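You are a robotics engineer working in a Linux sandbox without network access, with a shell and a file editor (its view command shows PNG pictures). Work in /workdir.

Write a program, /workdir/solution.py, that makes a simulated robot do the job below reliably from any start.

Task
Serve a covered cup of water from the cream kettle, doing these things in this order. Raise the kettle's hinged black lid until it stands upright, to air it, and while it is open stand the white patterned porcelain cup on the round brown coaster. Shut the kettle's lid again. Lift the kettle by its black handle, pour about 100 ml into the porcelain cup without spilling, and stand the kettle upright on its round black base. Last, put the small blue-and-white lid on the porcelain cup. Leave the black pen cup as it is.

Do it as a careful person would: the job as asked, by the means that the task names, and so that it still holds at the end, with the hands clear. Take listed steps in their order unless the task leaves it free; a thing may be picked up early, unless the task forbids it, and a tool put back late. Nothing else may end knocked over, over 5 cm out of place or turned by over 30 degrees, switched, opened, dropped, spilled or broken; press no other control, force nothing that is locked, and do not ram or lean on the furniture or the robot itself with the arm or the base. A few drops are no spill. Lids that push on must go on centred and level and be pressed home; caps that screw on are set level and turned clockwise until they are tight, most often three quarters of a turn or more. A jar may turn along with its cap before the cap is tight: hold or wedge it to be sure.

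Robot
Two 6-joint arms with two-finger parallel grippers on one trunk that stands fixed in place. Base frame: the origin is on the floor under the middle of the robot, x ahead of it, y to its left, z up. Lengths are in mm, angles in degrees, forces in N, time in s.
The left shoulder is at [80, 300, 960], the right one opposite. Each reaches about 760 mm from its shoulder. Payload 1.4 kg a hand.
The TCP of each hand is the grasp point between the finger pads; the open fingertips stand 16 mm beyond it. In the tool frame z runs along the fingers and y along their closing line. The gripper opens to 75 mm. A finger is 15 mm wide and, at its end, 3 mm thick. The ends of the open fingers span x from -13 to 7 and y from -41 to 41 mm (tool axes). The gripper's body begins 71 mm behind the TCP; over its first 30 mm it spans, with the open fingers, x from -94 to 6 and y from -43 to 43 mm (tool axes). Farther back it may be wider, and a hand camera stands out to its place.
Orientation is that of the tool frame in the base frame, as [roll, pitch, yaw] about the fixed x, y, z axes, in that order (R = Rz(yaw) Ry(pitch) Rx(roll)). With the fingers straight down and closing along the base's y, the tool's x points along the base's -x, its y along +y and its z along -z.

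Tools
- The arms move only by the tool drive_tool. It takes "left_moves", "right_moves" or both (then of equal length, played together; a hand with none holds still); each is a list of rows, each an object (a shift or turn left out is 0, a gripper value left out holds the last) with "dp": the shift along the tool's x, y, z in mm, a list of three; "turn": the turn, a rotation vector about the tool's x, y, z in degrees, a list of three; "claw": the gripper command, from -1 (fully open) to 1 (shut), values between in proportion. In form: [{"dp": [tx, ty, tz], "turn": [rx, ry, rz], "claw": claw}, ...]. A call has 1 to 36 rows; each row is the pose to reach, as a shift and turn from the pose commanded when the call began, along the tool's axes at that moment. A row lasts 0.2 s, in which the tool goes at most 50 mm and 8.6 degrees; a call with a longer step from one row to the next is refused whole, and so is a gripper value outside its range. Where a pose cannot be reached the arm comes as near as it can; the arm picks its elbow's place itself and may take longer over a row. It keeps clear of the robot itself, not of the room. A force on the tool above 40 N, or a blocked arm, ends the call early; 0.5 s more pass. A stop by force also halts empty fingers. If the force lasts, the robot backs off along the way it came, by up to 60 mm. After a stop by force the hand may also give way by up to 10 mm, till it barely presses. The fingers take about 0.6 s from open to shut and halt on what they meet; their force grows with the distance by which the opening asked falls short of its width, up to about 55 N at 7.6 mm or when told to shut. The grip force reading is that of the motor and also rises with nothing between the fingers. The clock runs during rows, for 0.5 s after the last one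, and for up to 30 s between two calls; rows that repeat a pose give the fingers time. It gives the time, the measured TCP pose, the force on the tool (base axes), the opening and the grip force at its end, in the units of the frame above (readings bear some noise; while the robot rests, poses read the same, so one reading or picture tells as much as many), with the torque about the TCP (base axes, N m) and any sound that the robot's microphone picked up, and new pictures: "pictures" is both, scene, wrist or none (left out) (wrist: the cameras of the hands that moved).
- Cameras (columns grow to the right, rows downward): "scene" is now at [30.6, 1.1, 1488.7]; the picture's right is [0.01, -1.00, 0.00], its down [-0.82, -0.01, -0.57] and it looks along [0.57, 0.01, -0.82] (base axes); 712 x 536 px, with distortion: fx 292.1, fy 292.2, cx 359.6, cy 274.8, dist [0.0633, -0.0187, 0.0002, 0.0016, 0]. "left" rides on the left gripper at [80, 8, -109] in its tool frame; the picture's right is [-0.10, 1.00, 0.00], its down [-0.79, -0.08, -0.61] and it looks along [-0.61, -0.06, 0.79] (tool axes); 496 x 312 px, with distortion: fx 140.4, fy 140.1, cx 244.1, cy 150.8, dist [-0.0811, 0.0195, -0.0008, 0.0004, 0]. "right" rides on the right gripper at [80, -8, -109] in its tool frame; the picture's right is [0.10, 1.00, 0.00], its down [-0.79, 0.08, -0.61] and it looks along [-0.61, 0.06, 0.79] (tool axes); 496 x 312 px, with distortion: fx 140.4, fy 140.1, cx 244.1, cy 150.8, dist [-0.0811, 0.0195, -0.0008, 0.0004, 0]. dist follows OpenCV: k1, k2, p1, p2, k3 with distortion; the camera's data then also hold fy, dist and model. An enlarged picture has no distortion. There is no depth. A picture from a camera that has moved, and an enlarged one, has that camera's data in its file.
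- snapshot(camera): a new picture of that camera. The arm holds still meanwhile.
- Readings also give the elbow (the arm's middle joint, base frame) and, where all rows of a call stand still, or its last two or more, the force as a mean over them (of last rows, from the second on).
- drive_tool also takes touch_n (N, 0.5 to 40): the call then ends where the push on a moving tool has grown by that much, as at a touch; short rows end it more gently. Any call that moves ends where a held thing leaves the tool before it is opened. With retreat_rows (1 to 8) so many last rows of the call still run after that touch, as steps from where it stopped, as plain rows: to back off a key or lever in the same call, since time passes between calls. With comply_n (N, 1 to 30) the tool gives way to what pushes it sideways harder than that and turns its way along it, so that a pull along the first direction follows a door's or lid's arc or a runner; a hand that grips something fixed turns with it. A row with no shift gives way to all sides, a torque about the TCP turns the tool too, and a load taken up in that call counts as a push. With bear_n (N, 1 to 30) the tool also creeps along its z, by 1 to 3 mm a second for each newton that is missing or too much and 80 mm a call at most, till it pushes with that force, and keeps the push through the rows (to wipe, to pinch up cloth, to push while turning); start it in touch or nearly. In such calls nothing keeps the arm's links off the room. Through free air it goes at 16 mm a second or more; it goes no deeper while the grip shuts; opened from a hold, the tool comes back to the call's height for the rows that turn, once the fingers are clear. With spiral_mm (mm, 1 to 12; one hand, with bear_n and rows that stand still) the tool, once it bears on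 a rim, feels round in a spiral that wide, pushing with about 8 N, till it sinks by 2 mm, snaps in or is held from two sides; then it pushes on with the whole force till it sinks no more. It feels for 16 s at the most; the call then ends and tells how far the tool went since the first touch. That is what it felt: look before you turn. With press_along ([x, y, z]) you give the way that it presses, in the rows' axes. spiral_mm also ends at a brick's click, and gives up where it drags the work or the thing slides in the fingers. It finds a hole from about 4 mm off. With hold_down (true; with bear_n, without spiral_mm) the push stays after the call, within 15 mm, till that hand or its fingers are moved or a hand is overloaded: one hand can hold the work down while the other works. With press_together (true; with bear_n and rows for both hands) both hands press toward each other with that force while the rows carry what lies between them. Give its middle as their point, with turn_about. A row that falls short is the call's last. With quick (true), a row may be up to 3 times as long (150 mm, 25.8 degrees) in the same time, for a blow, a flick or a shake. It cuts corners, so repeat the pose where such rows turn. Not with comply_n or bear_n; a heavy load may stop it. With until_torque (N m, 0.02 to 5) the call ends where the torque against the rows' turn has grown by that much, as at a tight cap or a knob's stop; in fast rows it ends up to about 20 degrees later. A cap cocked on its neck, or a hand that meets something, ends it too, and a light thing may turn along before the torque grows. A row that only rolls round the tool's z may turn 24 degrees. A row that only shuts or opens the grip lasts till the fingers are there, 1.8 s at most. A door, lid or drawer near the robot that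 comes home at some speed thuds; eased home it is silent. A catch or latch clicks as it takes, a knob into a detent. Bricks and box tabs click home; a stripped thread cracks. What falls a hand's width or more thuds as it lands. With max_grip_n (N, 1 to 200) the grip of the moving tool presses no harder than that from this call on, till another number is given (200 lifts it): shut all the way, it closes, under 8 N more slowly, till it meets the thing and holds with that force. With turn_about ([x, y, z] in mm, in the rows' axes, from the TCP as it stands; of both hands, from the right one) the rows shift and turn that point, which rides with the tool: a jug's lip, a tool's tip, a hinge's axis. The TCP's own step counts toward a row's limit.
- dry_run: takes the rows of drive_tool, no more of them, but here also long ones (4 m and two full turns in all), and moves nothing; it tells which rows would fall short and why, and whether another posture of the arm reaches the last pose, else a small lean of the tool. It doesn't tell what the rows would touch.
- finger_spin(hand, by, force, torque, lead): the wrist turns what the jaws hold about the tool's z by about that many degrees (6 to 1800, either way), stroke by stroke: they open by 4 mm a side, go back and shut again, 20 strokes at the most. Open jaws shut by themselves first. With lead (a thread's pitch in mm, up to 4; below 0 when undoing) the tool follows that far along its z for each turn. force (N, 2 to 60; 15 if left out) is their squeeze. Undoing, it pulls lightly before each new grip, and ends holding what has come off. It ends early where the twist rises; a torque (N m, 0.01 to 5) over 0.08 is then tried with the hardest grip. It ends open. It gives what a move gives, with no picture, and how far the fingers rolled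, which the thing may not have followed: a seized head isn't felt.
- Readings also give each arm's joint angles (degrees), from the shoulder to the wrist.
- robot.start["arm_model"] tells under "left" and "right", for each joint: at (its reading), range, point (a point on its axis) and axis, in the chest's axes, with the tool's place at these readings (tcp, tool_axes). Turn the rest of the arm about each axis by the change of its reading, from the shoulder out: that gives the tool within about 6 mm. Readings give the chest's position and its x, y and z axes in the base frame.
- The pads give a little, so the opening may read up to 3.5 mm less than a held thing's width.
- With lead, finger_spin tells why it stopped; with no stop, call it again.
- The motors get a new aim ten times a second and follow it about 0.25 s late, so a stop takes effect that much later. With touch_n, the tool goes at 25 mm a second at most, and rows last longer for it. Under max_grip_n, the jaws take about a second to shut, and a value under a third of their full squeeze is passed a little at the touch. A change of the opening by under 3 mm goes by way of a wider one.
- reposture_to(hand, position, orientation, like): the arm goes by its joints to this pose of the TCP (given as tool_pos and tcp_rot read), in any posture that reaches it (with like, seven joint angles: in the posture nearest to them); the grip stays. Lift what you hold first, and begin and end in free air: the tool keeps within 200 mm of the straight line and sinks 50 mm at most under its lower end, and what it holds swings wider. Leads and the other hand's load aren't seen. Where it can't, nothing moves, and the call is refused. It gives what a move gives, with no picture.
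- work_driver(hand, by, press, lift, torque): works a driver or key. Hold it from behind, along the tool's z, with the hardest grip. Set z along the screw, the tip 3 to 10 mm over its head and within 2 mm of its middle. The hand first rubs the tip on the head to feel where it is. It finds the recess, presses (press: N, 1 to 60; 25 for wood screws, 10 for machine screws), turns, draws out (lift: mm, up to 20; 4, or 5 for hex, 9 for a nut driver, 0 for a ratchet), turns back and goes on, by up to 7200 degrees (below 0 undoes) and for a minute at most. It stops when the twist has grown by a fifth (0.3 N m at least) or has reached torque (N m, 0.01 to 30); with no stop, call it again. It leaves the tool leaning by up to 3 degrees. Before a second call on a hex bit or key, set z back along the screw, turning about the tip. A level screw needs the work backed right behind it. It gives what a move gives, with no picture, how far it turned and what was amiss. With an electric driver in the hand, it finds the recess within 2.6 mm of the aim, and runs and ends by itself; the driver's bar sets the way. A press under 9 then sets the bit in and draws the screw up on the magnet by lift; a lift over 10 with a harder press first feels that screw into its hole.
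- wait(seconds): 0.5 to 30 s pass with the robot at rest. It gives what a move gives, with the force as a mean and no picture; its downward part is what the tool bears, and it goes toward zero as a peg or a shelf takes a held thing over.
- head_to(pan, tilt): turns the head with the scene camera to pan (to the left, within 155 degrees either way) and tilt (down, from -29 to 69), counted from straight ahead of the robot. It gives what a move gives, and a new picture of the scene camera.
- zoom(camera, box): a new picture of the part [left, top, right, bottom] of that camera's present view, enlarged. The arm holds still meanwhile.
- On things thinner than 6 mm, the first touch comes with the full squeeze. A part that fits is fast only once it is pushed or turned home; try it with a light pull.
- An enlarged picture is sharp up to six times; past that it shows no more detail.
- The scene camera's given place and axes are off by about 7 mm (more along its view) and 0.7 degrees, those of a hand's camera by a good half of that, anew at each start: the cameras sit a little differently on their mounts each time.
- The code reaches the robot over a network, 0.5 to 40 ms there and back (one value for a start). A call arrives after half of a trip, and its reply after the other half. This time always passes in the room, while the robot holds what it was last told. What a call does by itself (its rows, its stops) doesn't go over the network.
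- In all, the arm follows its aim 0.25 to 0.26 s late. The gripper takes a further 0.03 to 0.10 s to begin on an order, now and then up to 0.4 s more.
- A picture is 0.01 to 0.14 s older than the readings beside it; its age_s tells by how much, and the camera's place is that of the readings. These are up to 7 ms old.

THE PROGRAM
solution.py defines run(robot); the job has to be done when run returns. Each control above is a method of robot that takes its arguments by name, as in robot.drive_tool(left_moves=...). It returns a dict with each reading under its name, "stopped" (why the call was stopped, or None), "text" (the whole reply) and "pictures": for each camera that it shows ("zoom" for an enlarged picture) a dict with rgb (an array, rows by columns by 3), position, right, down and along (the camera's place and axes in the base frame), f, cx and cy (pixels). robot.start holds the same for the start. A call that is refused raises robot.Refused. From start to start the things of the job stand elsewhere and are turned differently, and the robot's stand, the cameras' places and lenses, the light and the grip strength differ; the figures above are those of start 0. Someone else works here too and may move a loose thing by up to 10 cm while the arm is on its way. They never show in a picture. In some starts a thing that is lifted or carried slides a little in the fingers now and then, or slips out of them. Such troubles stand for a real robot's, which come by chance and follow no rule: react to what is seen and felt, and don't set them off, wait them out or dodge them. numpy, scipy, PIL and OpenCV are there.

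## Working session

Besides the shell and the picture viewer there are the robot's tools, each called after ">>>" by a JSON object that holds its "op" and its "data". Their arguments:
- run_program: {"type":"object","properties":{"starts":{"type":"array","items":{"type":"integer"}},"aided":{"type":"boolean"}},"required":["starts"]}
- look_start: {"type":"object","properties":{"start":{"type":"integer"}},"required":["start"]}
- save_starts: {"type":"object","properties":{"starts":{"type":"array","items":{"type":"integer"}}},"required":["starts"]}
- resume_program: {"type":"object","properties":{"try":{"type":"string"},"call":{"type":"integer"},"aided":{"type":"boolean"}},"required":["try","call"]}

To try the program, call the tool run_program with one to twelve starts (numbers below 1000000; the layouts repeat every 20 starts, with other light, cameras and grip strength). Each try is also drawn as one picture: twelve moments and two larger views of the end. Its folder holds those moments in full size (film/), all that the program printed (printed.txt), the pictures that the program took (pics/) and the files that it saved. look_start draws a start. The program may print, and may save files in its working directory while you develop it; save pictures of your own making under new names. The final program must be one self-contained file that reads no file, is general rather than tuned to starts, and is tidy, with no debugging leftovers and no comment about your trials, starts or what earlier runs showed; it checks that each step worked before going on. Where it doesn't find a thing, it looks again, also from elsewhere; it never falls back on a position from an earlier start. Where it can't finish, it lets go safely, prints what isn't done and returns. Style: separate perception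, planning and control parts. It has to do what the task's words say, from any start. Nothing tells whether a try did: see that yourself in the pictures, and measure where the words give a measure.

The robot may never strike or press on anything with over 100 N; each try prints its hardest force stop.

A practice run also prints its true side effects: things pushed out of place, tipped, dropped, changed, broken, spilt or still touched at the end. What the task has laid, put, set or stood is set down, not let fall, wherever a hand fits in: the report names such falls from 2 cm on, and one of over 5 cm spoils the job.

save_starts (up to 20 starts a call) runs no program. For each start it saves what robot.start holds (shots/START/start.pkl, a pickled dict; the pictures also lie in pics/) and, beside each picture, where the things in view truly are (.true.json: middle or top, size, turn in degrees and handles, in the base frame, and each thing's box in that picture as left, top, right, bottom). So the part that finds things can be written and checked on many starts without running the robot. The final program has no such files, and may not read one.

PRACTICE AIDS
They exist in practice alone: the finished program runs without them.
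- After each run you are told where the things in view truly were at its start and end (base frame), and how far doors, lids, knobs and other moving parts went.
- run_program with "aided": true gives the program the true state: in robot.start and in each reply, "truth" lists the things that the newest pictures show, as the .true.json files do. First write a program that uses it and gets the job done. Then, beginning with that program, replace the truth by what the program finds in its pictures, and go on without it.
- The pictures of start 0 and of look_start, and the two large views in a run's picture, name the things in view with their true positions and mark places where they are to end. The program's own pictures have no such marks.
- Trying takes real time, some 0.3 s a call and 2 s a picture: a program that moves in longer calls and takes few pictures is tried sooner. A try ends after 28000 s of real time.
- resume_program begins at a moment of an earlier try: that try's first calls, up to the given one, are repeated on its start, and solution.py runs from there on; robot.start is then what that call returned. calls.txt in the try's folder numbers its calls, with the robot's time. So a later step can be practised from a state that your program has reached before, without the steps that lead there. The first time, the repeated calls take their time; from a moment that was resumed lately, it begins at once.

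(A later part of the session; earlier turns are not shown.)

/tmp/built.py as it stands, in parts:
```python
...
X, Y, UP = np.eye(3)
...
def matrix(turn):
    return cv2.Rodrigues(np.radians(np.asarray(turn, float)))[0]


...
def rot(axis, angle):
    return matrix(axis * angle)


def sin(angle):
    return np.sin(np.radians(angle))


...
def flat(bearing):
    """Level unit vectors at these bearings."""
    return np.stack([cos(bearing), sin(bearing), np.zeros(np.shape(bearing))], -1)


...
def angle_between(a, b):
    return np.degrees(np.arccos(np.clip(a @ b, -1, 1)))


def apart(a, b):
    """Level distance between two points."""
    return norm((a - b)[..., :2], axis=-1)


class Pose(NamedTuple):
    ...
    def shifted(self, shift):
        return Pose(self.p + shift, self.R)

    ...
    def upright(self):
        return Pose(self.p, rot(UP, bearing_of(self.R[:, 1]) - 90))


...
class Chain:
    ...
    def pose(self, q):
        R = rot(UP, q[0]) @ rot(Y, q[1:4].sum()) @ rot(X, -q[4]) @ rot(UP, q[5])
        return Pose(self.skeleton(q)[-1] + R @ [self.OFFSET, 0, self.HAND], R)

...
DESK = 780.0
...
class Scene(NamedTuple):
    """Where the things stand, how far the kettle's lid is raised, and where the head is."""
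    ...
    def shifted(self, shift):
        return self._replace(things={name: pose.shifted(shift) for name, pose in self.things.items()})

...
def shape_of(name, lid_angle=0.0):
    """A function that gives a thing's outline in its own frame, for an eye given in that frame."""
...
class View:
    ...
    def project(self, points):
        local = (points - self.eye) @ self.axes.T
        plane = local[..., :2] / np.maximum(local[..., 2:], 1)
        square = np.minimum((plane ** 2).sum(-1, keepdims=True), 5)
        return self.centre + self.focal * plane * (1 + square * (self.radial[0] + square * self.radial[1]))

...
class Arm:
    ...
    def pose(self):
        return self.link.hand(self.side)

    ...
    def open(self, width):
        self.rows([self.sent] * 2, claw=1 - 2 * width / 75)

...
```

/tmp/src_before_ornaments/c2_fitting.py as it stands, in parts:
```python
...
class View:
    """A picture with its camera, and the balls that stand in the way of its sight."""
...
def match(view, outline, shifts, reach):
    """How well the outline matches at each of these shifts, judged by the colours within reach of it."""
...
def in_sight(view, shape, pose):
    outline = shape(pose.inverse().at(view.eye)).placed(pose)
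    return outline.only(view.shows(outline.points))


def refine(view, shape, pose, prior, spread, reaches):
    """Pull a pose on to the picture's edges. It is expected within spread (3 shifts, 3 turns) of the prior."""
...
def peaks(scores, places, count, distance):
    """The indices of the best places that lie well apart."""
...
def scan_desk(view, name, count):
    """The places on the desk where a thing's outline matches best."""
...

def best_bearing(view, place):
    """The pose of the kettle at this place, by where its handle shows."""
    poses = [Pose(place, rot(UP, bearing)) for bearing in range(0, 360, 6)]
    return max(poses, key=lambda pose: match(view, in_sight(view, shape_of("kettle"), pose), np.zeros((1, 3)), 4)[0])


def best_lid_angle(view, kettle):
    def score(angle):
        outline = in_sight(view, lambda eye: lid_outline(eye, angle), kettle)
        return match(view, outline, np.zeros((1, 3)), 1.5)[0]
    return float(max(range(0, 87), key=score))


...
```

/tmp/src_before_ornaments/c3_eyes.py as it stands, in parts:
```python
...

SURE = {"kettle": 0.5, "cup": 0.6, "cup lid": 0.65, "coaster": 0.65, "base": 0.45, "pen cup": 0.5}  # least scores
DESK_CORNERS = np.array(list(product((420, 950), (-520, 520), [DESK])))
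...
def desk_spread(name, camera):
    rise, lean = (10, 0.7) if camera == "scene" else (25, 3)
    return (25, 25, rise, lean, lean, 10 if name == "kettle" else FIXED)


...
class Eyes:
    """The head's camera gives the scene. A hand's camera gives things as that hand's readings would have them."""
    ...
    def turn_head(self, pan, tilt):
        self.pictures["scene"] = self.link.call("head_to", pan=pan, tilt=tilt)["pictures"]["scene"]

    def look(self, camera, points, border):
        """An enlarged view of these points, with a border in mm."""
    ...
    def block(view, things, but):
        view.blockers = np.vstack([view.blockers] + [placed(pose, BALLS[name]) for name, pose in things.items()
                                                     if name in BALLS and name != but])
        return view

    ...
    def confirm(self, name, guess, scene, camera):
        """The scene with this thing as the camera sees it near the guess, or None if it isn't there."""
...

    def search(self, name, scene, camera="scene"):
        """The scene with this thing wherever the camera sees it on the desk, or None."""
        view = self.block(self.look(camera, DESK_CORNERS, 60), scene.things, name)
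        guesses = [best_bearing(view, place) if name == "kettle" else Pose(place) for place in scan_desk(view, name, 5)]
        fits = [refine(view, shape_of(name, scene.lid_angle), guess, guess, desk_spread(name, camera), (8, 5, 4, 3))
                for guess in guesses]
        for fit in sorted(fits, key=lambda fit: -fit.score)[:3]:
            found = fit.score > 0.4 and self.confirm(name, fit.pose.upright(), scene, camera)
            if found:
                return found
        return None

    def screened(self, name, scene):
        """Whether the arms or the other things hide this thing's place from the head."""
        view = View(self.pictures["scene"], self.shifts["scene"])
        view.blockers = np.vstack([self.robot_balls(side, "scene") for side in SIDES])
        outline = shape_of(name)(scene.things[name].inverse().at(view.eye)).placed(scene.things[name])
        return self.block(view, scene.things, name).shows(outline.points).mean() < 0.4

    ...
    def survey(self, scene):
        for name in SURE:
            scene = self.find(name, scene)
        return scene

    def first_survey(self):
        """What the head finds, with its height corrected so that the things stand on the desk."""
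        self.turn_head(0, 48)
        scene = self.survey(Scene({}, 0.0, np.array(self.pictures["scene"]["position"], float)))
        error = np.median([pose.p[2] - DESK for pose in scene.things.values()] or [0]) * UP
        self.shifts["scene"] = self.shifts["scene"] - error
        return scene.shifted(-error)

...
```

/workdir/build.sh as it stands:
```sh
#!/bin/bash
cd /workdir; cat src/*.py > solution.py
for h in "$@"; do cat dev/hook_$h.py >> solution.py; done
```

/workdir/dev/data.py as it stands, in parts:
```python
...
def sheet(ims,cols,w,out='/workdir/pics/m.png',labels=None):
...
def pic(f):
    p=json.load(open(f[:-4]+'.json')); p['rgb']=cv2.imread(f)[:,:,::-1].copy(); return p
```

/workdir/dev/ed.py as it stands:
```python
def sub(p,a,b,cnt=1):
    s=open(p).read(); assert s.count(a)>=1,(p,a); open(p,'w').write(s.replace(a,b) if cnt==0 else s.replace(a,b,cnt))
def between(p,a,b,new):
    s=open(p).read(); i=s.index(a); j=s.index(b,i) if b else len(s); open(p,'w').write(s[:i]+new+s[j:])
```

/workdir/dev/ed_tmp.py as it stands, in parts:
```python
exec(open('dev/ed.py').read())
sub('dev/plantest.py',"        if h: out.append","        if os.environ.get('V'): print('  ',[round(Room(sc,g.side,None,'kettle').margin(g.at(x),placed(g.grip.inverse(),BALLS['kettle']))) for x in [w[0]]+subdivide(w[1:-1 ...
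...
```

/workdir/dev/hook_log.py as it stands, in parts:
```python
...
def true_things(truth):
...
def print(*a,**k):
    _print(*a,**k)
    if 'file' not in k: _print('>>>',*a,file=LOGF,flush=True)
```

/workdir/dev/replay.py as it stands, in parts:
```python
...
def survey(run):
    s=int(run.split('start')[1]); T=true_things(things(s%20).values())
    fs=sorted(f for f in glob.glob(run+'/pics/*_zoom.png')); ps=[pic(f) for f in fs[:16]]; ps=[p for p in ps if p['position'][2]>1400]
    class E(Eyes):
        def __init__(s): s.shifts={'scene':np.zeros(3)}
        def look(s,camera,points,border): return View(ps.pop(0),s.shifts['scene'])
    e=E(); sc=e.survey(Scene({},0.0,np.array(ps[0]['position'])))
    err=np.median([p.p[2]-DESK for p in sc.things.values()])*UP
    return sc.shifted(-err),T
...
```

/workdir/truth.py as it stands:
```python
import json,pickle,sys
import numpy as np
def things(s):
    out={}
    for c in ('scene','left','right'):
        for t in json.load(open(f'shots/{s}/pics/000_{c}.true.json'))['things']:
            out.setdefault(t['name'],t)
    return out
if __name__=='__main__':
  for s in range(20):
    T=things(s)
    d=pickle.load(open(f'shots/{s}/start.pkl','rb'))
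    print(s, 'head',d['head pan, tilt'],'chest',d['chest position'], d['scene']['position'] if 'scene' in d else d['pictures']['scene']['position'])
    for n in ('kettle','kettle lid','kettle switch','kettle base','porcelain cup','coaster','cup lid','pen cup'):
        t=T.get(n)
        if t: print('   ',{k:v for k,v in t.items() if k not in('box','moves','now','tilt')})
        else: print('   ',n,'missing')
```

View /workdir/pics/m.png

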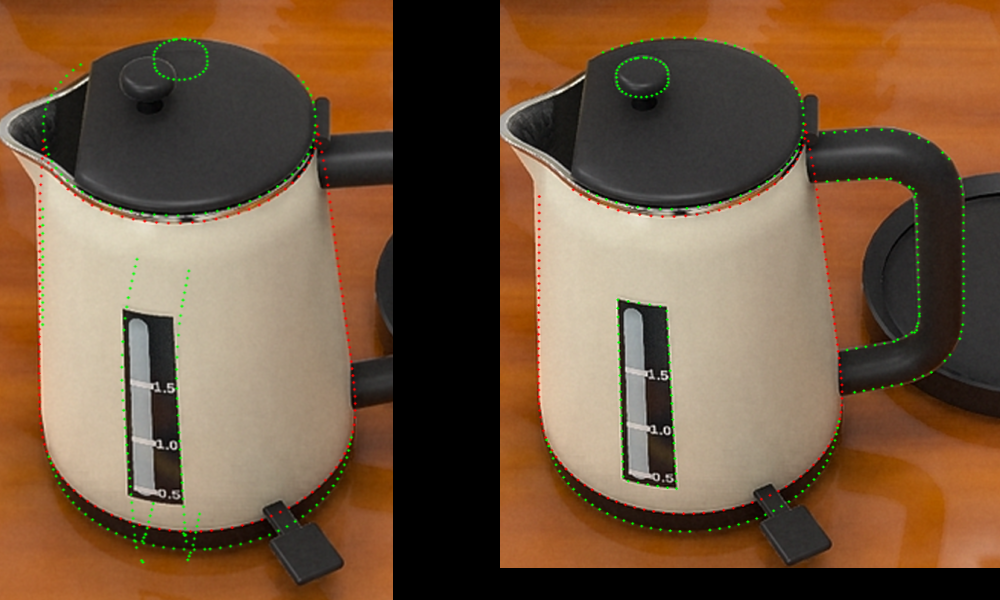

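```bash
cd /workdir; python - <<'E'
exec(open('dev/ed.py').read())
between('src/c2_fitting.py','def best_bearing(','def best_lid_angle(','''def likely_poses(view, name, place):
    """A thing's poses at this place. The kettle gets several, since its dark gauge can pass for its handle."""
    if name != "kettle":
        return [Pose(place)]
    bearings = np.arange(0, 360, 6)
    poses = [Pose(place, rot(UP, bearing)) for bearing in bearings]
    scores = np.concatenate([match(view, in_sight(view, shape_of(name), pose), np.zeros((1, 3)), 4) for pose in poses])
    return [poses[k] for k in peaks(scores, flat(bearings), 5, sin(15))]


''')
sub('src/c3_eyes.py','''        guesses = [best_bearing(view, place) if name == "kettle" else Pose(place) for place in scan_desk(view, name, 5)]
''','''        guesses = [pose for place in scan_desk(view, name, 5) for pose in likely_poses(view, name, place)]
''')
E
cat > dev/stress.py <<'E'
# coarse search on the first wide pictures of past runs, with changed light, blur, grain and camera error
__name__='x'
exec(open('/workdir/dev/replay.py').read())
import time
part,N=int(sys.argv[1]),int(sys.argv[2])
runs={}
for r in sorted(glob.glob('/workdir/runs/0[345]*_start*')):
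    if int(r[-r[::-1].index('/'):][:3])>=34 and '048_' not in r: runs[int(r.split('start')[1])]=r
bad=Counter(); low={n:[] for n in SURE}; n=0; t0=time.time()
for s,run in sorted(runs.items())[part::2]:
    T=true_things(things(s%20).values()); T.setdefault('base',Pose(np.array([724,-219,780.])))
    ps=[p for p in (pic(f) for f in sorted(glob.glob(run+'/pics/*_zoom.png'))[:10]) if p['position'][2]>1400]
    if not ps: continue
    for k in range(N):
        rng=np.random.default_rng(100*s+k); p=dict(ps[0])
        if k:
            im=p['rgb']*rng.uniform(.85,1.15)*rng.uniform(.95,1.05,3); im=cv2.GaussianBlur(im,(0,0),rng.uniform(.2,.9))+rng.normal(0,2,im.shape); p['rgb']=np.clip(im,0,255)
            p['position']=np.array(p['position'])+rng.normal(0,3,3)*(1,1,1.5); R=matrix(rng.normal(0,.25,3))
            for q in('right','down','along'): p[q]=R@p[q]
        seen={}; n+=1
        for name in SURE:
            view=Eyes.block(View(p),seen,name)
            gs=[pose for place in scan_desk(view,name,5) for pose in likely_poses(view,name,place)]
            fits=sorted((refine(view,shape_of(name),g,g,desk_spread(name,'scene'),(8,5,4,3)) for g in gs),key=lambda f:-f.score)
            ok=[apart(f.pose.p,T[name].p)<35 and (name!='kettle' or angle_between(f.pose.R[:,0],T[name].R[:,0])<8) for f in fits]
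            r=max([f.score for f,o in zip(fits,ok) if o],default=0); w=max([f.score for f,o in zip(fits,ok) if not o],default=0)
            low[name].append((round(r-w,2),round(r,2),s,k))
            if any(ok): seen[name]=fits[ok.index(True)].pose
            if not ok[0] or r<.4: bad[name]+=1
    if time.time()-t0>520: break
print(n,dict(bad))
for name in SURE: print(name,[tuple(map(float,x)) for x in sorted(low[name])[:5]],'least score',min(x[1] for x in low[name]))
E
(python dev/stress.py 0 3 > /tmp/sa.txt 2>&1 & python dev/stress.py 1 3 > /tmp/sb.txt 2>&1; wait); cat /tmp/sa.txt /tmp/sb.txt; python dev/replay.py 052_start200
```

```text
78 {'pen cup': 7, 'cup lid': 2, 'kettle': 3, 'cup': 3, 'coaster': 2}
kettle [(-0.67, 0.0, 63.0, 1.0), (-0.66, 0.0, 63.0, 0.0), (-0.63, 0.0, 63.0, 2.0), (0.1, 0.65, 66.0, 1.0), (0.1, 0.66, 34.0, 2.0)] least score 0
cup [(-0.94, 0.0, 63.0, 0.0), (-0.93, 0.0, 63.0, 1.0), (-0.84, 0.0, 63.0, 2.0), (0.05, 0.56, 0.0, 2.0), (0.1, 0.61, 0.0, 1.0)] least score 0
cup lid [(-0.16, 0.72, 32.0, 2.0), (-0.02, 0.83, 32.0, 1.0), (0.0, 0.85, 32.0, 0.0), (0.05, 0.88, 95.0, 2.0), (0.05, 0.89, 95.0, 0.0)] least score 0.72
coaster [(-0.65, 0.0, 63.0, 1.0), (-0.62, 0.0, 63.0, 0.0), (0.14, 0.8, 0.0, 2.0), (0.16, 0.73, 63.0, 2.0), (0.24, 0.89, 47.0, 1.0)] least score 0
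base [(0.06, 0.9, 28.0, 2.0), (0.09, 0.4, 63.0, 1.0), (0.09, 0.92, 28.0, 0.0), (0.1, 0.4, 63.0, 2.0), (0.11, 0.45, 63.0, 0.0)] least score 0.4
pen cup [(-0.54, 0.0, 212.0, 2.0), (-0.53, 0.0, 32.0, 1.0), (-0.52, 0.0, 32.0, 0.0), (-0.52, 0.0, 32.0, 2.0), (-0.52, 0.0, 212.0, 1.0)] least score 0
78 {'pen cup': 4, 'kettle': 4, 'cup': 4, 'coaster': 1, 'base': 1}
kettle [(-0.77, 0.0, 71.0, 0.0), (-0.77, 0.0, 71.0, 1.0), (-0.74, 0.0, 71.0, 2.0), (-0.26, 0.15, 206.0, 2.0), (0.08, 0.61, 39.0, 2.0)] least score 0
cup [(-0.9, 0.0, 71.0, 0.0), (-0.88, 0.0, 71.0, 1.0), (-0.77, 0.0, 71.0, 2.0), (-0.28, 0.49, 206.0, 2.0), (0.1, 0.63, 54.0, 2.0)] least score 0
cup lid [(0.01, 0.9, 108.0, 0.0), (0.02, 0.91, 108.0, 2.0), (0.03, 0.91, 17.0, 1.0), (0.05, 0.83, 206.0, 2.0), (0.05, 0.9, 17.0, 0.0)] least score 0.68
coaster [(-0.05, 0.55, 206.0, 2.0), (0.05, 0.69, 71.0, 2.0), (0.09, 0.73, 206.0, 1.0), (0.09, 0.76, 71.0, 0.0), (0.1, 0.76, 71.0, 1.0)] least score 0.55
base [(-0.14, 0.58, 206.0, 2.0), (0.08, 0.6, 206.0, 1.0), (0.1, 0.83, 23.0, 1.0), (0.11, 0.91, 48.0, 1.0), (0.12, 0.92, 48.0, 2.0)] least score 0.5
pen cup [(-0.07, 0.58, 108.0, 0.0), (-0.03, 0.67, 8.0, 2.0), (-0.01, 0.61, 8.0, 1.0), (-0.0, 0.57, 108.0, 1.0), (0.03, 0.72, 48.0, 2.0)] least score 0.55
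052_start200 lid 0.0 b89.6 {'kettle': array([ 6.3, -7.9, -2.9]), 'cup': array([-1.7, -6.5,  0.2]), 'cup lid': array([-0.5, -4.9, -1.2]), 'coaster': array([ 3.5, -6.3,  0.1]), 'base': array([-1.3, -8.2, -0.1]), 'pen cup': array([-5. , -2. ,  4.1])}
    left [(-100, -10), (-100, 20), (-101, 0)]
    right [(11, 20), (10, 25), (8, 15)]
```

```bash
cd /workdir; cat > /tmp/c.py <<'E'
__name__='x'
exec(open('/workdir/dev/replay.py').read())
ims=[];L=[]
for run,names in (('043_start63',['kettle']),('039_start32',['cup lid','pen cup']),('052_start212',['cup lid','pen cup']),('050_start108',['cup lid','pen cup']),('049_start95',['cup lid','pen cup']),('052_start206',['kettle','base']),('034_start0',['cup']),('039_start28',['base'])):
    run='/workdir/runs/'+run; s=int(run.split('start')[1]); T=true_things(things(s%20).values()); T.setdefault('base',Pose(np.array([724,-219,780.])))
    fs=[f for f in sorted(glob.glob(run+'/pics/*_zoom.png'))[:10] if pic(f)['position'][2]>1400]; p=pic(fs[0]); seen={}
    im=p['rgb'].copy()
    for name in SURE:
        view=Eyes.block(View(p),seen,name)
        if name in names:
            gs=[pose for place in scan_desk(view,name,5) for pose in likely_poses(view,name,place)]
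            fits=sorted((refine(view,shape_of(name),g,g,desk_spread(name,'scene'),(8,5,4,3)) for g in gs),key=lambda f:-f.score)
            print(run[-12:],fs[0][-12:],name,'true',T[name].p,[('%.2f/%.2f'%(f.score,f.share),f.pose.p.round().tolist()) for f in fits[:3]])
            for i,f in enumerate(fits[:3]):
                for u,v in view.project(in_sight(view,shape_of(name),f.pose).points): cv2.circle(im,(int(u),int(v)),1,[(0,255,0),(255,0,255),(0,255,255)][i],-1)
        seen[name]=T[name]
    ims.append(im); L.append(run[-12:])
sheet(ims[:6],2,700,labels=L)
E
python /tmp/c.py
```

```text
/043_start63 013_zoom.png kettle true [660. 320. 780.] [('0.74/1.00', [660.0, 316.0, 774.0]), ('0.59/1.00', [659.0, 316.0, 775.0]), ('0.57/1.00', [660.0, 316.0, 774.0])]
/039_start32 009_zoom.png cup lid true [ 340. -372.  780.] [('0.93/0.43', [553.0, -314.0, 780.0]), ('0.85/1.00', [339.0, -377.0, 773.0]), ('0.61/0.57', [511.0, -286.0, 780.0])]
/039_start32 009_zoom.png pen cup true [ 415. -535.  780.] [('0.62/0.19', [573.0, -0.0, 780.0]), ('0.41/1.00', [697.0, 256.0, 780.0]), ('0.41/1.00', [913.0, 71.0, 779.0])]
052_start212 012_zoom.png cup lid true [ 340. -372.  780.] [('0.94/1.00', [353.0, -363.0, 774.0]), ('0.89/0.53', [573.0, -297.0, 781.0]), ('0.54/1.00', [939.0, -415.0, 780.0])]
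052_start212 012_zoom.png pen cup true [ 415. -535.  780.] [('0.44/0.79', [589.0, 15.0, 779.0]), ('0.43/1.00', [947.0, 89.0, 779.0]), ('0.39/1.00', [730.0, 281.0, 780.0])]
050_start108 012_zoom.png cup lid true [486.  16. 780.] [('0.92/0.50', [669.0, 6.0, 780.0]), ('0.90/1.00', [491.0, 9.0, 773.0]), ('0.59/0.57', [612.0, 9.0, 780.0])]
050_start108 012_zoom.png pen cup true [ 515. -135.  780.] [('0.58/1.00', [512.0, -136.0, 779.0]), ('0.48/0.79', [828.0, -698.0, 781.0]), ('0.47/0.63', [654.0, 277.0, 779.0])]
/049_start95 012_zoom.png cup lid true [ 438. -387.  780.] [('0.95/0.29', [670.0, -396.0, 779.0]), ('0.89/1.00', [428.0, -374.0, 775.0]), ('0.58/0.66', [611.0, -360.0, 779.0])]
/049_start95 012_zoom.png pen cup true [ 515. -535.  780.] [('0.79/1.00', [503.0, -519.0, 777.0]), ('0.49/0.87', [517.0, -536.0, 780.0]), ('0.48/0.24', [655.0, -134.0, 780.0])]
052_start206 012_zoom.png kettle true [710. 270. 780.] [('0.69/1.00', [710.0, 280.0, 795.0]), ('0.55/1.00', [713.0, 281.0, 792.0]), ('0.54/1.00', [711.0, 280.0, 794.0])]
052_start206 012_zoom.png base true [800.  90. 780.] [('0.68/0.82', [812.0, 100.0, 783.0]), ('0.64/0.24', [866.0, 267.0, 780.0]), ('0.45/0.63', [957.0, 387.0, 781.0])]
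s/034_start0 009_zoom.png cup true [ 737.  -275.   780.5] [('0.62/1.00', [733.0, -282.0, 786.0]), ('0.53/0.26', [682.0, 101.0, 780.0]), ('0.39/1.00', [954.0, 630.0, 779.0])]
/039_start28 009_zoom.png base true [826. 207. 780.] [('0.92/1.00', [832.0, 213.0, 789.0]), ('0.75/0.22', [728.0, 386.0, 780.0]), ('0.43/0.63', [817.0, 518.0, 780.0])]
```

View /workdir/pics/m.png

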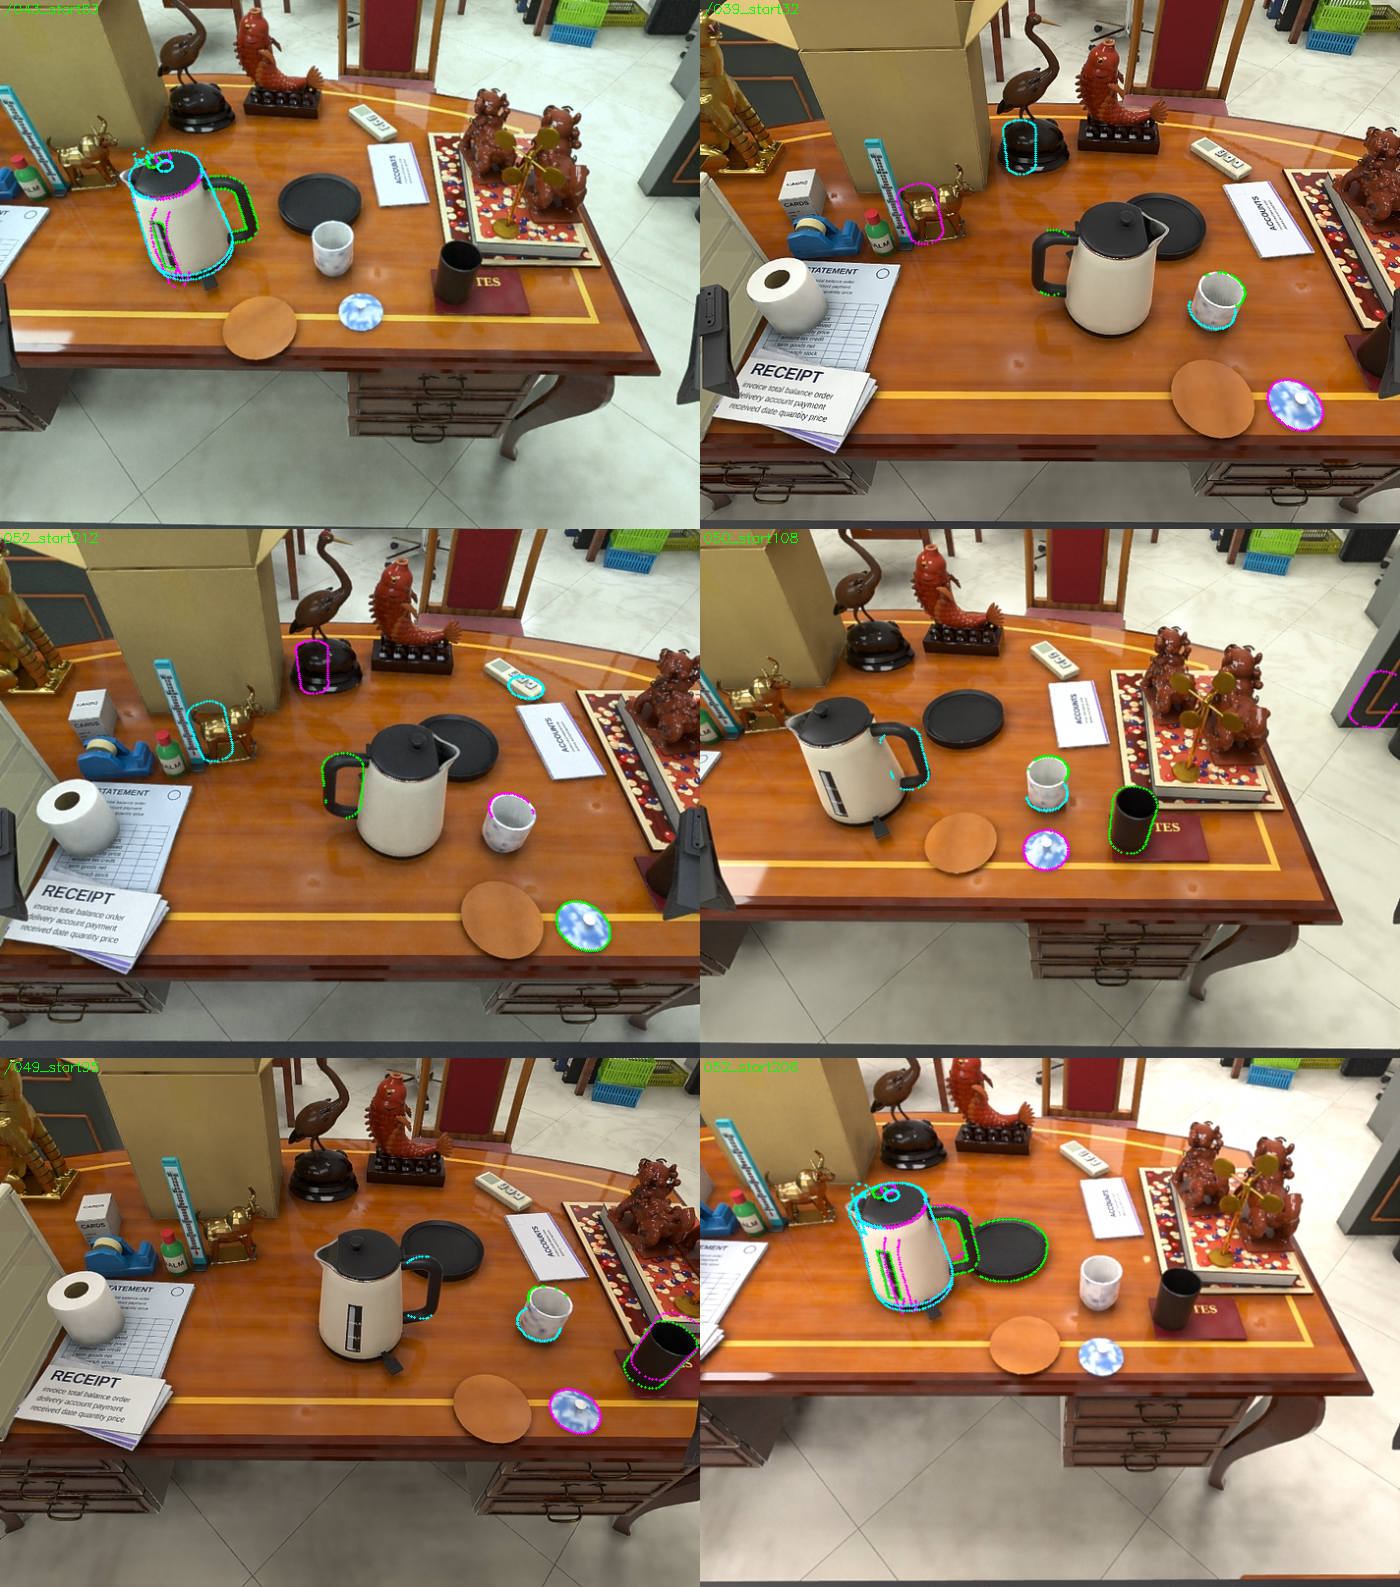

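```bash
cd /workdir; cat > /tmp/d.py <<'E'
import glob,re,collections,numpy as np
rows=collections.defaultdict(list)
for f in sorted(glob.glob('/workdir/runs/0[345]*/log.txt')):
    r=f.split('/')[-2]
    if int(r[:3])<39 or r[:3] in('044','045','046','047','048'): continue
    for l in open(f):
        m=re.match(r'd\d+ ([\d.]+) confirm (.*) scene ([\d.]+)/([\d.]+) at \[(.*?)\] (NO)?.*?err \[(.*?)\]',l)
        if m:
            e=np.array(m[7].split(),float); rows[m[2],bool(np.hypot(*e[:2])<30)].append((float(m[3]),float(m[4]),m[6] or 'yes',r[-9:],m[1],m[5]))
for (n,ok),v in sorted(rows.items()):
    if ok:
        w=[x for x in v if x[1]>.7]; print(n,'TRUE',len(v),'lowest (share>.7):',[x[:5] for x in sorted(w)[:4]])
    else: print(n,'FALSE',len(v),'accepted',sum(x[2]=='yes' for x in v),[x for x in sorted(v,reverse=True)[:5]])
E
python /tmp/d.py | cut -c1-520
```

```text
base FALSE 6 accepted 1 [(0.77, 0.4, 'yes', '0_start52', '238.4', ' 735.4 -266.7  777.9'), (0.52, 0.21, 'NO', '0_start52', '343.5', ' 480.4 -376.4  779.3'), (0.26, 1.0, 'NO', '9_start32', '310.1', '982.4  43.3 780.2'), (0.14, 0.83, 'NO', '0_start52', '343.5', ' 813.4 -690.2  779.5'), (0.04, 0.83, 'NO', '0_start52', '291.9', ' 731.2 -261.5  776.9')]
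base TRUE 293 lowest (share>.7): [(0.6, 0.78, 'yes', '3_start77', '11.6'), (0.61, 0.89, 'yes', '0_start35', '46.3'), (0.62, 1.0, 'yes', '9_start28', '9.8'), (0.63, 0.89, 'yes', '0_start35', '90.0')]
coaster TRUE 293 lowest (share>.7): [(0.91, 1.0, 'yes', '0_start48', '80.5'), (0.92, 1.0, 'yes', '9_start28', '80.3'), (0.96, 0.79, 'yes', '0_start21', '134.3'), (0.96, 0.79, 'yes', '0_start21', '98.2')]
cup FALSE 17 accepted 0 [(0.66, 0.2, 'NO', '0_start47', '382.5', '543.4 -55.3 780.1'), (0.63, 0.1, 'NO', '0_start47', '57.3', ' 704.1 -244.6  780.7'), (0.55, 0.23, 'NO', '_start108', '406.8', '516.2 -57.2 780.3'), (0.49, 0.3, 'NO', '9_start27', '534.2', '542.9 -64.3 780.8'), (0.45, 0.31, 'NO', '9_start27', '502.8', '540.6 -62.4 780.8')]
cup TRUE 361 lowest (share>.7): [(0.79, 1.0, 'yes', '3_start66', '11.9'), (0.79, 1.0, 'yes', '3_start66', '57.0'), (0.79, 1.0, 'yes', '9_start81', '55.3'), (0.8, 1.0, 'yes', '0_start21', '50.6')]
cup lid FALSE 5 accepted 0 [(0.05, 0.85, 'NO', '_start108', '380.0', '494.9  15.5 766.6'), (0.04, 1.0, 'NO', '0_start21', '290.4', ' 494.9 -315.8  781.7'), (0.04, 0.77, 'NO', '3_start69', '296.7', ' 563.9 -262.6  781.5'), (0.03, 0.85, 'NO', '3_start60', '338.0', ' 559.5 -281.5  780.7'), (0.01, 0.58, 'NO', '2_start24', '300.6', ' 498.1 -156.6  781.2')]
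cup lid TRUE 271 lowest (share>.7): [(0.71, 1.0, 'yes', '0_start48', '410.9'), (0.71, 1.0, 'yes', '9_start90', '408.4'), (0.72, 1.0, 'yes', '0_start35', '349.4'), (0.72, 1.0, 'yes', '3_start66', '400.4')]
kettle FALSE 2 accepted 0 [(0.19, 0.98, 'NO', '3_start66', '110.7', '883.  694.8 777.7'), (0.17, 0.45, 'NO', '0_start52', '22.4', '317.6 446.  779.5')]
kettle TRUE 330 lowest (share>.7): [(0.61, 1.0, 'yes', '3_start66', '400.4'), (0.61, 1.0, 'yes', '9_start27', '482.7'), (0.61, 1.0, 'yes', '9_start27', '514.7'), (0.61, 1.0, 'yes', '9_start27', '560.4')]
pen cup FALSE 20 accepted 0 [(0.4, 0.41, 'NO', '9_start32', '9.5', '572.1  -0.3 780. '), (0.39, 0.41, 'NO', '0_start52', '9.6', '581.   21.3 780.7'), (0.34, 0.4, 'NO', '9_start32', '51.2', '579.1   0.6 782.4'), (0.31, 0.4, 'NO', '0_start52', '130.5', '585.7  20.9 781.2'), (0.31, 0.39, 'NO', '0_start52', '291.9', '584.7  19.  780.6')]
pen cup TRUE 223 lowest (share>.7): [(0.31, 0.79, 'NO', '0_start52', '9.6'), (0.33, 0.74, 'NO', '0_start52', '52.7'), (0.46, 0.9, 'NO', '0_start52', '407.5'), (0.47, 0.9, 'NO', '0_start52', '365.6')]
```

```bash
cd /workdir; python - <<'E'
exec(open('dev/ed.py').read())
between('src/c3_eyes.py','    def search(self','    def screened(','''    def search(self, name, scene, camera="scene"):
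        """The scene with this thing wherever the camera sees it on the desk, or None."""
        view = self.block(self.look(camera, DESK_CORNERS, 60), scene.things, name)
        for fit in candidates(view, name, scene.lid_angle, desk_spread(name, camera))[:3]:
            found = self.confirm(name, fit.pose.upright(), scene, camera)
            if found:
                return found
        return None

''')
sub('src/c2_fitting.py','def best_lid_angle(','''def candidates(view, name, lid_angle, spread):
    """Fits of a thing on the desk, the best and most complete first. The edges of other things don't count."""
    view.blockers = view.blockers + (0, 0, 0, 7)
    fits = [refine(view, shape_of(name, lid_angle), guess, guess, spread, (12, 8, 5, 4, 3))
            for place in scan_desk(view, name, 5) for guess in likely_poses(view, name, place)]
    return sorted((fit for fit in fits if fit.score > 0.4), key=lambda fit: -fit.score * (1 + fit.share))


def best_lid_angle(''')
s=open('dev/stress.py').read()
a=s.index("            gs=[pose"); b=s.index("            ok=[")
s=s[:a]+"            fits=candidates(view,name,0,desk_spread(name,'scene'))\n"+s[b:]
s=s.replace("r=max([f.score for f,o in zip(fits,ok) if o],default=0); w=max([f.score for f,o in zip(fits,ok) if not o],default=0)","r=max([f.score*(1+f.share)/2 for f,o in zip(fits,ok) if o],default=0); w=max([f.score*(1+f.share)/2 for f,o in zip(fits,ok) if not o],default=0)")
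s=s.replace("if not ok[0] or r<.4: bad[name]+=1","if not ok or not ok[0]: bad[name]+=1").replace("and '048_' not in r","and not any('/04%d_'%i in r for i in range(4,9))")
s=s.replace("for name in SURE:\n            view","for name in SURE:\n            if name=='pen cup' and s%20==12: continue\n            view")
open('dev/stress.py','w').write(s)
E
(python dev/stress.py 0 3 > /tmp/sa.txt 2>&1 & python dev/stress.py 1 3 > /tmp/sb.txt 2>&1; wait); cat /tmp/sa.txt /tmp/sb.txt; grep -n -B6 -A4 "238.4 confirm base" runs/040_start52/log.txt | cut -c1-200
```

```text
78 {}
kettle [(0.1, 0.65, 66.0, 1.0), (0.1, 0.66, 34.0, 2.0), (0.1, 0.69, 73.0, 1.0), (0.11, 0.64, 24.0, 1.0), (0.11, 0.64, 26.0, 1.0)] least score 0.64
cup [(0.17, 0.61, 0.0, 1.0), (0.24, 0.65, 70.0, 2.0), (0.25, 0.78, 9.0, 0.0), (0.27, 0.73, 24.0, 1.0), (0.28, 0.71, 110.0, 1.0)] least score 0.56
cup lid [(0.18, 0.72, 32.0, 2.0), (0.28, 0.85, 32.0, 0.0), (0.29, 0.83, 32.0, 1.0), (0.29, 0.85, 38.0, 2.0), (0.29, 0.89, 110.0, 1.0)] least score 0.72
coaster [(0.15, 0.8, 0.0, 2.0), (0.23, 0.99, 66.0, 0.0), (0.24, 0.89, 47.0, 1.0), (0.26, 0.95, 0.0, 0.0), (0.26, 0.96, 9.0, 0.0)] least score 0.8
base [(0.2, 0.63, 32.0, 2.0), (0.3, 0.74, 32.0, 0.0), (0.3, 0.74, 52.0, 2.0), (0.33, 0.76, 52.0, 0.0), (0.35, 0.79, 52.0, 1.0)] least score 0.6
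pen cup [(0.25, 0.65, 21.0, 2.0), (0.34, 0.85, 21.0, 1.0), (0.39, 0.82, 9.0, 2.0), (0.4, 0.83, 9.0, 1.0), (0.41, 0.82, 204.0, 1.0)] least score 0.59
81 {'kettle': 1, 'coaster': 1}
kettle [(-0.4, 0.0, 206.0, 2.0), (0.08, 0.61, 39.0, 2.0), (0.08, 0.66, 39.0, 1.0), (0.09, 0.65, 54.0, 2.0), (0.1, 0.64, 2.0, 1.0)] least score 0
cup [(0.12, 0.56, 39.0, 2.0), (0.24, 0.7, 54.0, 0.0), (0.25, 0.62, 214.0, 2.0), (0.26, 0.65, 54.0, 1.0), (0.3, 0.73, 33.0, 2.0)] least score 0.49
cup lid [(0.12, 0.67, 200.0, 1.0), (0.2, 0.83, 206.0, 2.0), (0.28, 0.82, 200.0, 0.0), (0.3, 0.87, 10.0, 2.0), (0.33, 0.9, 17.0, 0.0)] least score 0.67
coaster [(-0.05, 0.54, 206.0, 2.0), (0.09, 0.73, 206.0, 1.0), (0.11, 0.74, 206.0, 0.0), (0.18, 0.81, 54.0, 2.0), (0.19, 0.82, 23.0, 1.0)] least score 0.54
base [(0.5, 0.5, 206.0, 2.0), (0.54, 0.54, 206.0, 1.0), (0.61, 0.61, 206.0, 0.0), (0.63, 0.63, 71.0, 2.0), (0.66, 0.66, 200.0, 1.0)] least score 0.5
pen cup [(0.15, 0.57, 108.0, 1.0), (0.15, 0.58, 108.0, 0.0), (0.16, 0.57, 27.0, 1.0), (0.21, 0.6, 8.0, 1.0), (0.3, 0.68, 8.0, 2.0)] least score 0.55
245-    #283 234.2 repo l [ 550.4 -155.2 1073.7] F [-17.5   9.6 -10.5] w 23.6 50.1   q [-30.81, 53.41, 60.37, -27.87, -40.29, -73.62] lead [0.24, -3.77, -3.73, -11.14, -0.05, -4.93] W 11.5 goalerr [-0
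246-    #284 235.0 repo l [ 552.5 -154.1 1067.9] F [-5.3  2.5 -8.8] w 23.6 50.3   q [-30.6, 54.28, 60.89, -29.47, -40.21, -77.55] lead [0.26, -3.44, -3.03, -10.39, -0.33, -5.35] W 11.5 goalerr [-0.2  
247-d098 236.0 follow kettle 0.79/0.79 err [13.5 11.6 -5.1] [-0.1  0.3  0.7] moved [ 2.7 -0.4  0.2] [0.2 0.8 0.3] tilt 12.1  0.1s 
248-    #287 236.9 repo l [ 555.1 -153.3 1053. ] F [ 6.6 -4.2 -8.3] w 23.6 50.4   q [-30.29, 56.13, 60.9, -30.41, -40.84, -81.5] lead [0.2, -3.88, -2.52, -10.09, -0.04, -5.91] W 11.5 goalerr [ 0.4  0.
249-    #288 237.6 repo l [ 557.9 -152.1 1046.9] F [ 0.  -1.2 -8.3] w 23.6 49.6   q [-30.06, 57.29, 61.03, -31.86, -40.78, -85.91] lead [0.16, -3.73, -2.42, -9.61, -0.37, -5.96] W 11.5 goalerr [ 1.5  
250-    #289 238.4 repo l [ 558.7 -151.2 1035.4] F [-7.6  2.9 -7.3] w 23.6 49.8   q [-29.93, 58.33, 61.85, -32.95, -40.92, -89.52] lead [0.17, -3.33, -2.95, -9.63, -0.51, -6.63] W 11.5 goalerr [ 0.8  
251:d099 238.4 confirm base scene 0.53/0.18 at [ 738.3 -202.5  775.9] NO err [14.3 16.5 -4.1] 0.1s 
252:d100 238.4 confirm base scene 0.77/0.40 at [ 735.4 -266.7  777.9] err [ 11.4 -47.7  -2.1] 0.1s 
253->>> While trying to pour the water: there is no way to reach the base with this arm.
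254-d101 240.6 follow kettle 0.81/0.83 err [14.6 10.  -5.5] [-0.3  0.2  0.5] moved [ 1.3  0.5 -0.2] [ 0.1  0.5 -0.2] tilt 0.6  0.1s 
255-    #295 241.5 repo l [ 558.2 -149.3 1034.2] F [ 10.1  -5.9 -12.2] w 23.6 50.7   q [-29.88, 57.85, 63.4, -34.4, -40.47, -89.85] lead [0.15, -6.05, -2.97, -9.29, -0.11, -6.64] W 11.5 goalerr [ 1.1 
256-    #296 242.2 repo l [ 558.9 -148.7 1033.7] F [  1.4  -1.6 -11.4] w 23.6 50.1   q [-29.79, 57.93, 63.26, -34.21, -40.56, -89.77] lead [0.11, -6.19, -2.51, -9.55, 0.24, -6.95] W 11.5 goalerr [ 0.7
```

```bash
cd /workdir; cat > /tmp/e.py <<'E'
__name__='x'
exec(open('/workdir/dev/replay.py').read())
for run in ('052_start206','052_start200'):
    run='/workdir/runs/'+run; s=int(run.split('start')[1]); T=true_things(things(s%20).values())
    p0=[p for p in (pic(f) for f in sorted(glob.glob(run+'/pics/*_zoom.png'))[:10]) if p['position'][2]>1400][0]
    if s==206:
        rng=np.random.default_rng(100*s+2); print('gain',rng.uniform(.85,1.15),rng.uniform(.95,1.05,3),'blur',rng.uniform(.2,.9)); rng.normal(0,2,p0['rgb'].shape); print('shift',rng.normal(0,3,3)*(1,1,1.5))
    for dz,gain in ((0,1),(8,1),(16,1),(-10,1),(-18,1),(0,1.12),(0,1.25),(0,.75)):
        p=dict(p0,position=np.array(p0['position'])+dz*UP,rgb=np.clip(p0['rgb']*gain,0,255)); out=[]; seen={}
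        for name in ('kettle','cup','cup lid','coaster','base'):
            f=candidates(Eyes.block(View(p),seen,name),name,0,desk_spread(name,'scene'))
            ok=f and apart(f[0].pose.p,T[name].p)<40
            out.append('%s %s'%(name,'%.2f z%.0f'%(f[0].score,f[0].pose.p[2]-780) if ok else 'MISS'))
            if ok: seen[name]=f[0].pose
        print(s,dz,gain,out)
E
python /tmp/e.py; grep -h "confirm kettle" runs/0[345]*/log.txt | awk '$2<20' | sed 's/.*err \[\([^]]*\)\].*/\1/' | awk '{print $3}' | sort -n | tr '\n' ' '
```

```text
gain 1.1092394034856299 [1. 1. 1.] blur 0.7205334660227196
shift [-0.9 -0.5  7.5]
206 0 1 ['kettle 0.69 z15', 'cup 0.71 z6', 'cup lid 0.95 z5', 'coaster 0.74 z6', 'base 0.69 z2']
206 8 1 ['kettle 0.65 z19', 'cup 0.63 z5', 'cup lid 0.92 z7', 'coaster MISS', 'base 0.60 z1']
206 16 1 ['kettle MISS', 'cup 0.52 z3', 'cup lid 0.80 z6', 'coaster MISS', 'base 0.49 z1']
206 -10 1 ['kettle 0.69 z6', 'cup 0.77 z6', 'cup lid 0.97 z1', 'coaster 0.97 z6', 'base 0.90 z4']
206 -18 1 ['kettle 0.69 z-1', 'cup 0.77 z2', 'cup lid 0.97 z-3', 'coaster 0.98 z1', 'base 0.92 z1']
206 0 1.12 ['kettle 0.67 z15', 'cup 0.64 z7', 'cup lid 0.94 z6', 'coaster 0.72 z6', 'base 0.64 z1']
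206 0 1.25 ['kettle 0.64 z15', 'cup 0.54 z6', 'cup lid 0.92 z7', 'coaster 0.73 z5', 'base 0.59 z1']
206 0 0.75 ['kettle 0.72 z15', 'cup 0.71 z6', 'cup lid 0.95 z5', 'coaster 0.75 z6', 'base 0.76 z3']
200 0 1 ['kettle 0.76 z-12', 'cup 0.76 z-6', 'cup lid 0.82 z-6', 'coaster 0.97 z-8', 'base 0.89 z-7']
200 8 1 ['kettle 0.76 z-6', 'cup 0.77 z-3', 'cup lid 0.90 z-5', 'coaster 0.98 z-3', 'base 0.96 z-5']
200 16 1 ['kettle 0.76 z2', 'cup 0.78 z2', 'cup lid 0.94 z-4', 'coaster 0.98 z3', 'base 0.96 z-1']
200 -10 1 ['kettle 0.72 z-18', 'cup 0.70 z-5', 'cup lid 0.59 z-2', 'coaster 0.81 z-8', 'base 0.55 z-2']
200 -18 1 ['kettle 0.48 z-9', 'cup 0.62 z-5', 'cup lid MISS', 'coaster 0.65 z-1', 'base 0.56 z-1']
200 0 1.12 ['kettle 0.75 z-12', 'cup 0.73 z-5', 'cup lid 0.80 z-6', 'coaster 0.97 z-8', 'base 0.87 z-7']
200 0 1.25 ['kettle 0.72 z-12', 'cup 0.65 z-5', 'cup lid 0.81 z-5', 'coaster 0.96 z-8', 'base 0.84 z-5']
200 0 0.75 ['kettle 0.76 z-12', 'cup 0.76 z-6', 'cup lid 0.82 z-6', 'coaster 0.97 z-8', 'base 0.88 z-7']
-14.2 -14.2 -14.2 -12.9 -12.9 -11.8 -11.8 -11.5 -8.7 -7.6 -7.2 -6.6 -6.5 -5.6 -5.5 -5.5 -5.1 -4.4 -4.3 -4.1 -4.1 -4. -4. -3.9 -3.8 -3.3 -3.2 -3. -2.9 -2.6 -2.6 -2.6 -1.4 -0.5 -0.4 0.5 0.6 0.6 0.8 0.8 0.8 0.8 1. 1.3 1.3 1.7 1.8 1.8 1.9 2.1 2.1 2.2 2.6 3. 3.1 3.1 3.2 4.6 4.7 4.7 4.8 5.6 5.6 5.8 7.6 7.7 8.5 8.7 9. 9.6 13.3 13.8 13.9 14. 
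```

```bash
cd /workdir; python - <<'E'
exec(open('dev/ed.py').read())
between('src/c3_eyes.py','    def first_survey(','    # ---- what the hands','''    def first_survey(self):
        """What the head finds, with its height corrected so that the things stand on the desk."""
        self.turn_head(0, 48)
        scene = Scene({}, 0.0, np.array(self.pictures["scene"]["position"], float))
        for _ in range(2):
            scene = self.survey(scene)
            error = np.median([pose.p[2] - DESK for pose in scene.things.values()] or [0]) * UP
            self.shifts["scene"], scene = self.shifts["scene"] - error, scene.shifted(-error)
        return scene

''')
E
./build.sh log; cd /tmp; (timeout 550 python /workdir/dev/mc.py none 10 6 7 > mca.txt & timeout 550 python /workdir/dev/mc.py none 10 3 8 > mcb.txt; wait); cat mca.txt mcb.txt | cut -c1-220
```

```text
none 6 {'ok': 10}
none 7 {'ok': 9, 'stand:carry the kettle': 1} 7:[0 0]
none 3 {'ok': 10}
none 8 {'ok': 10}
```

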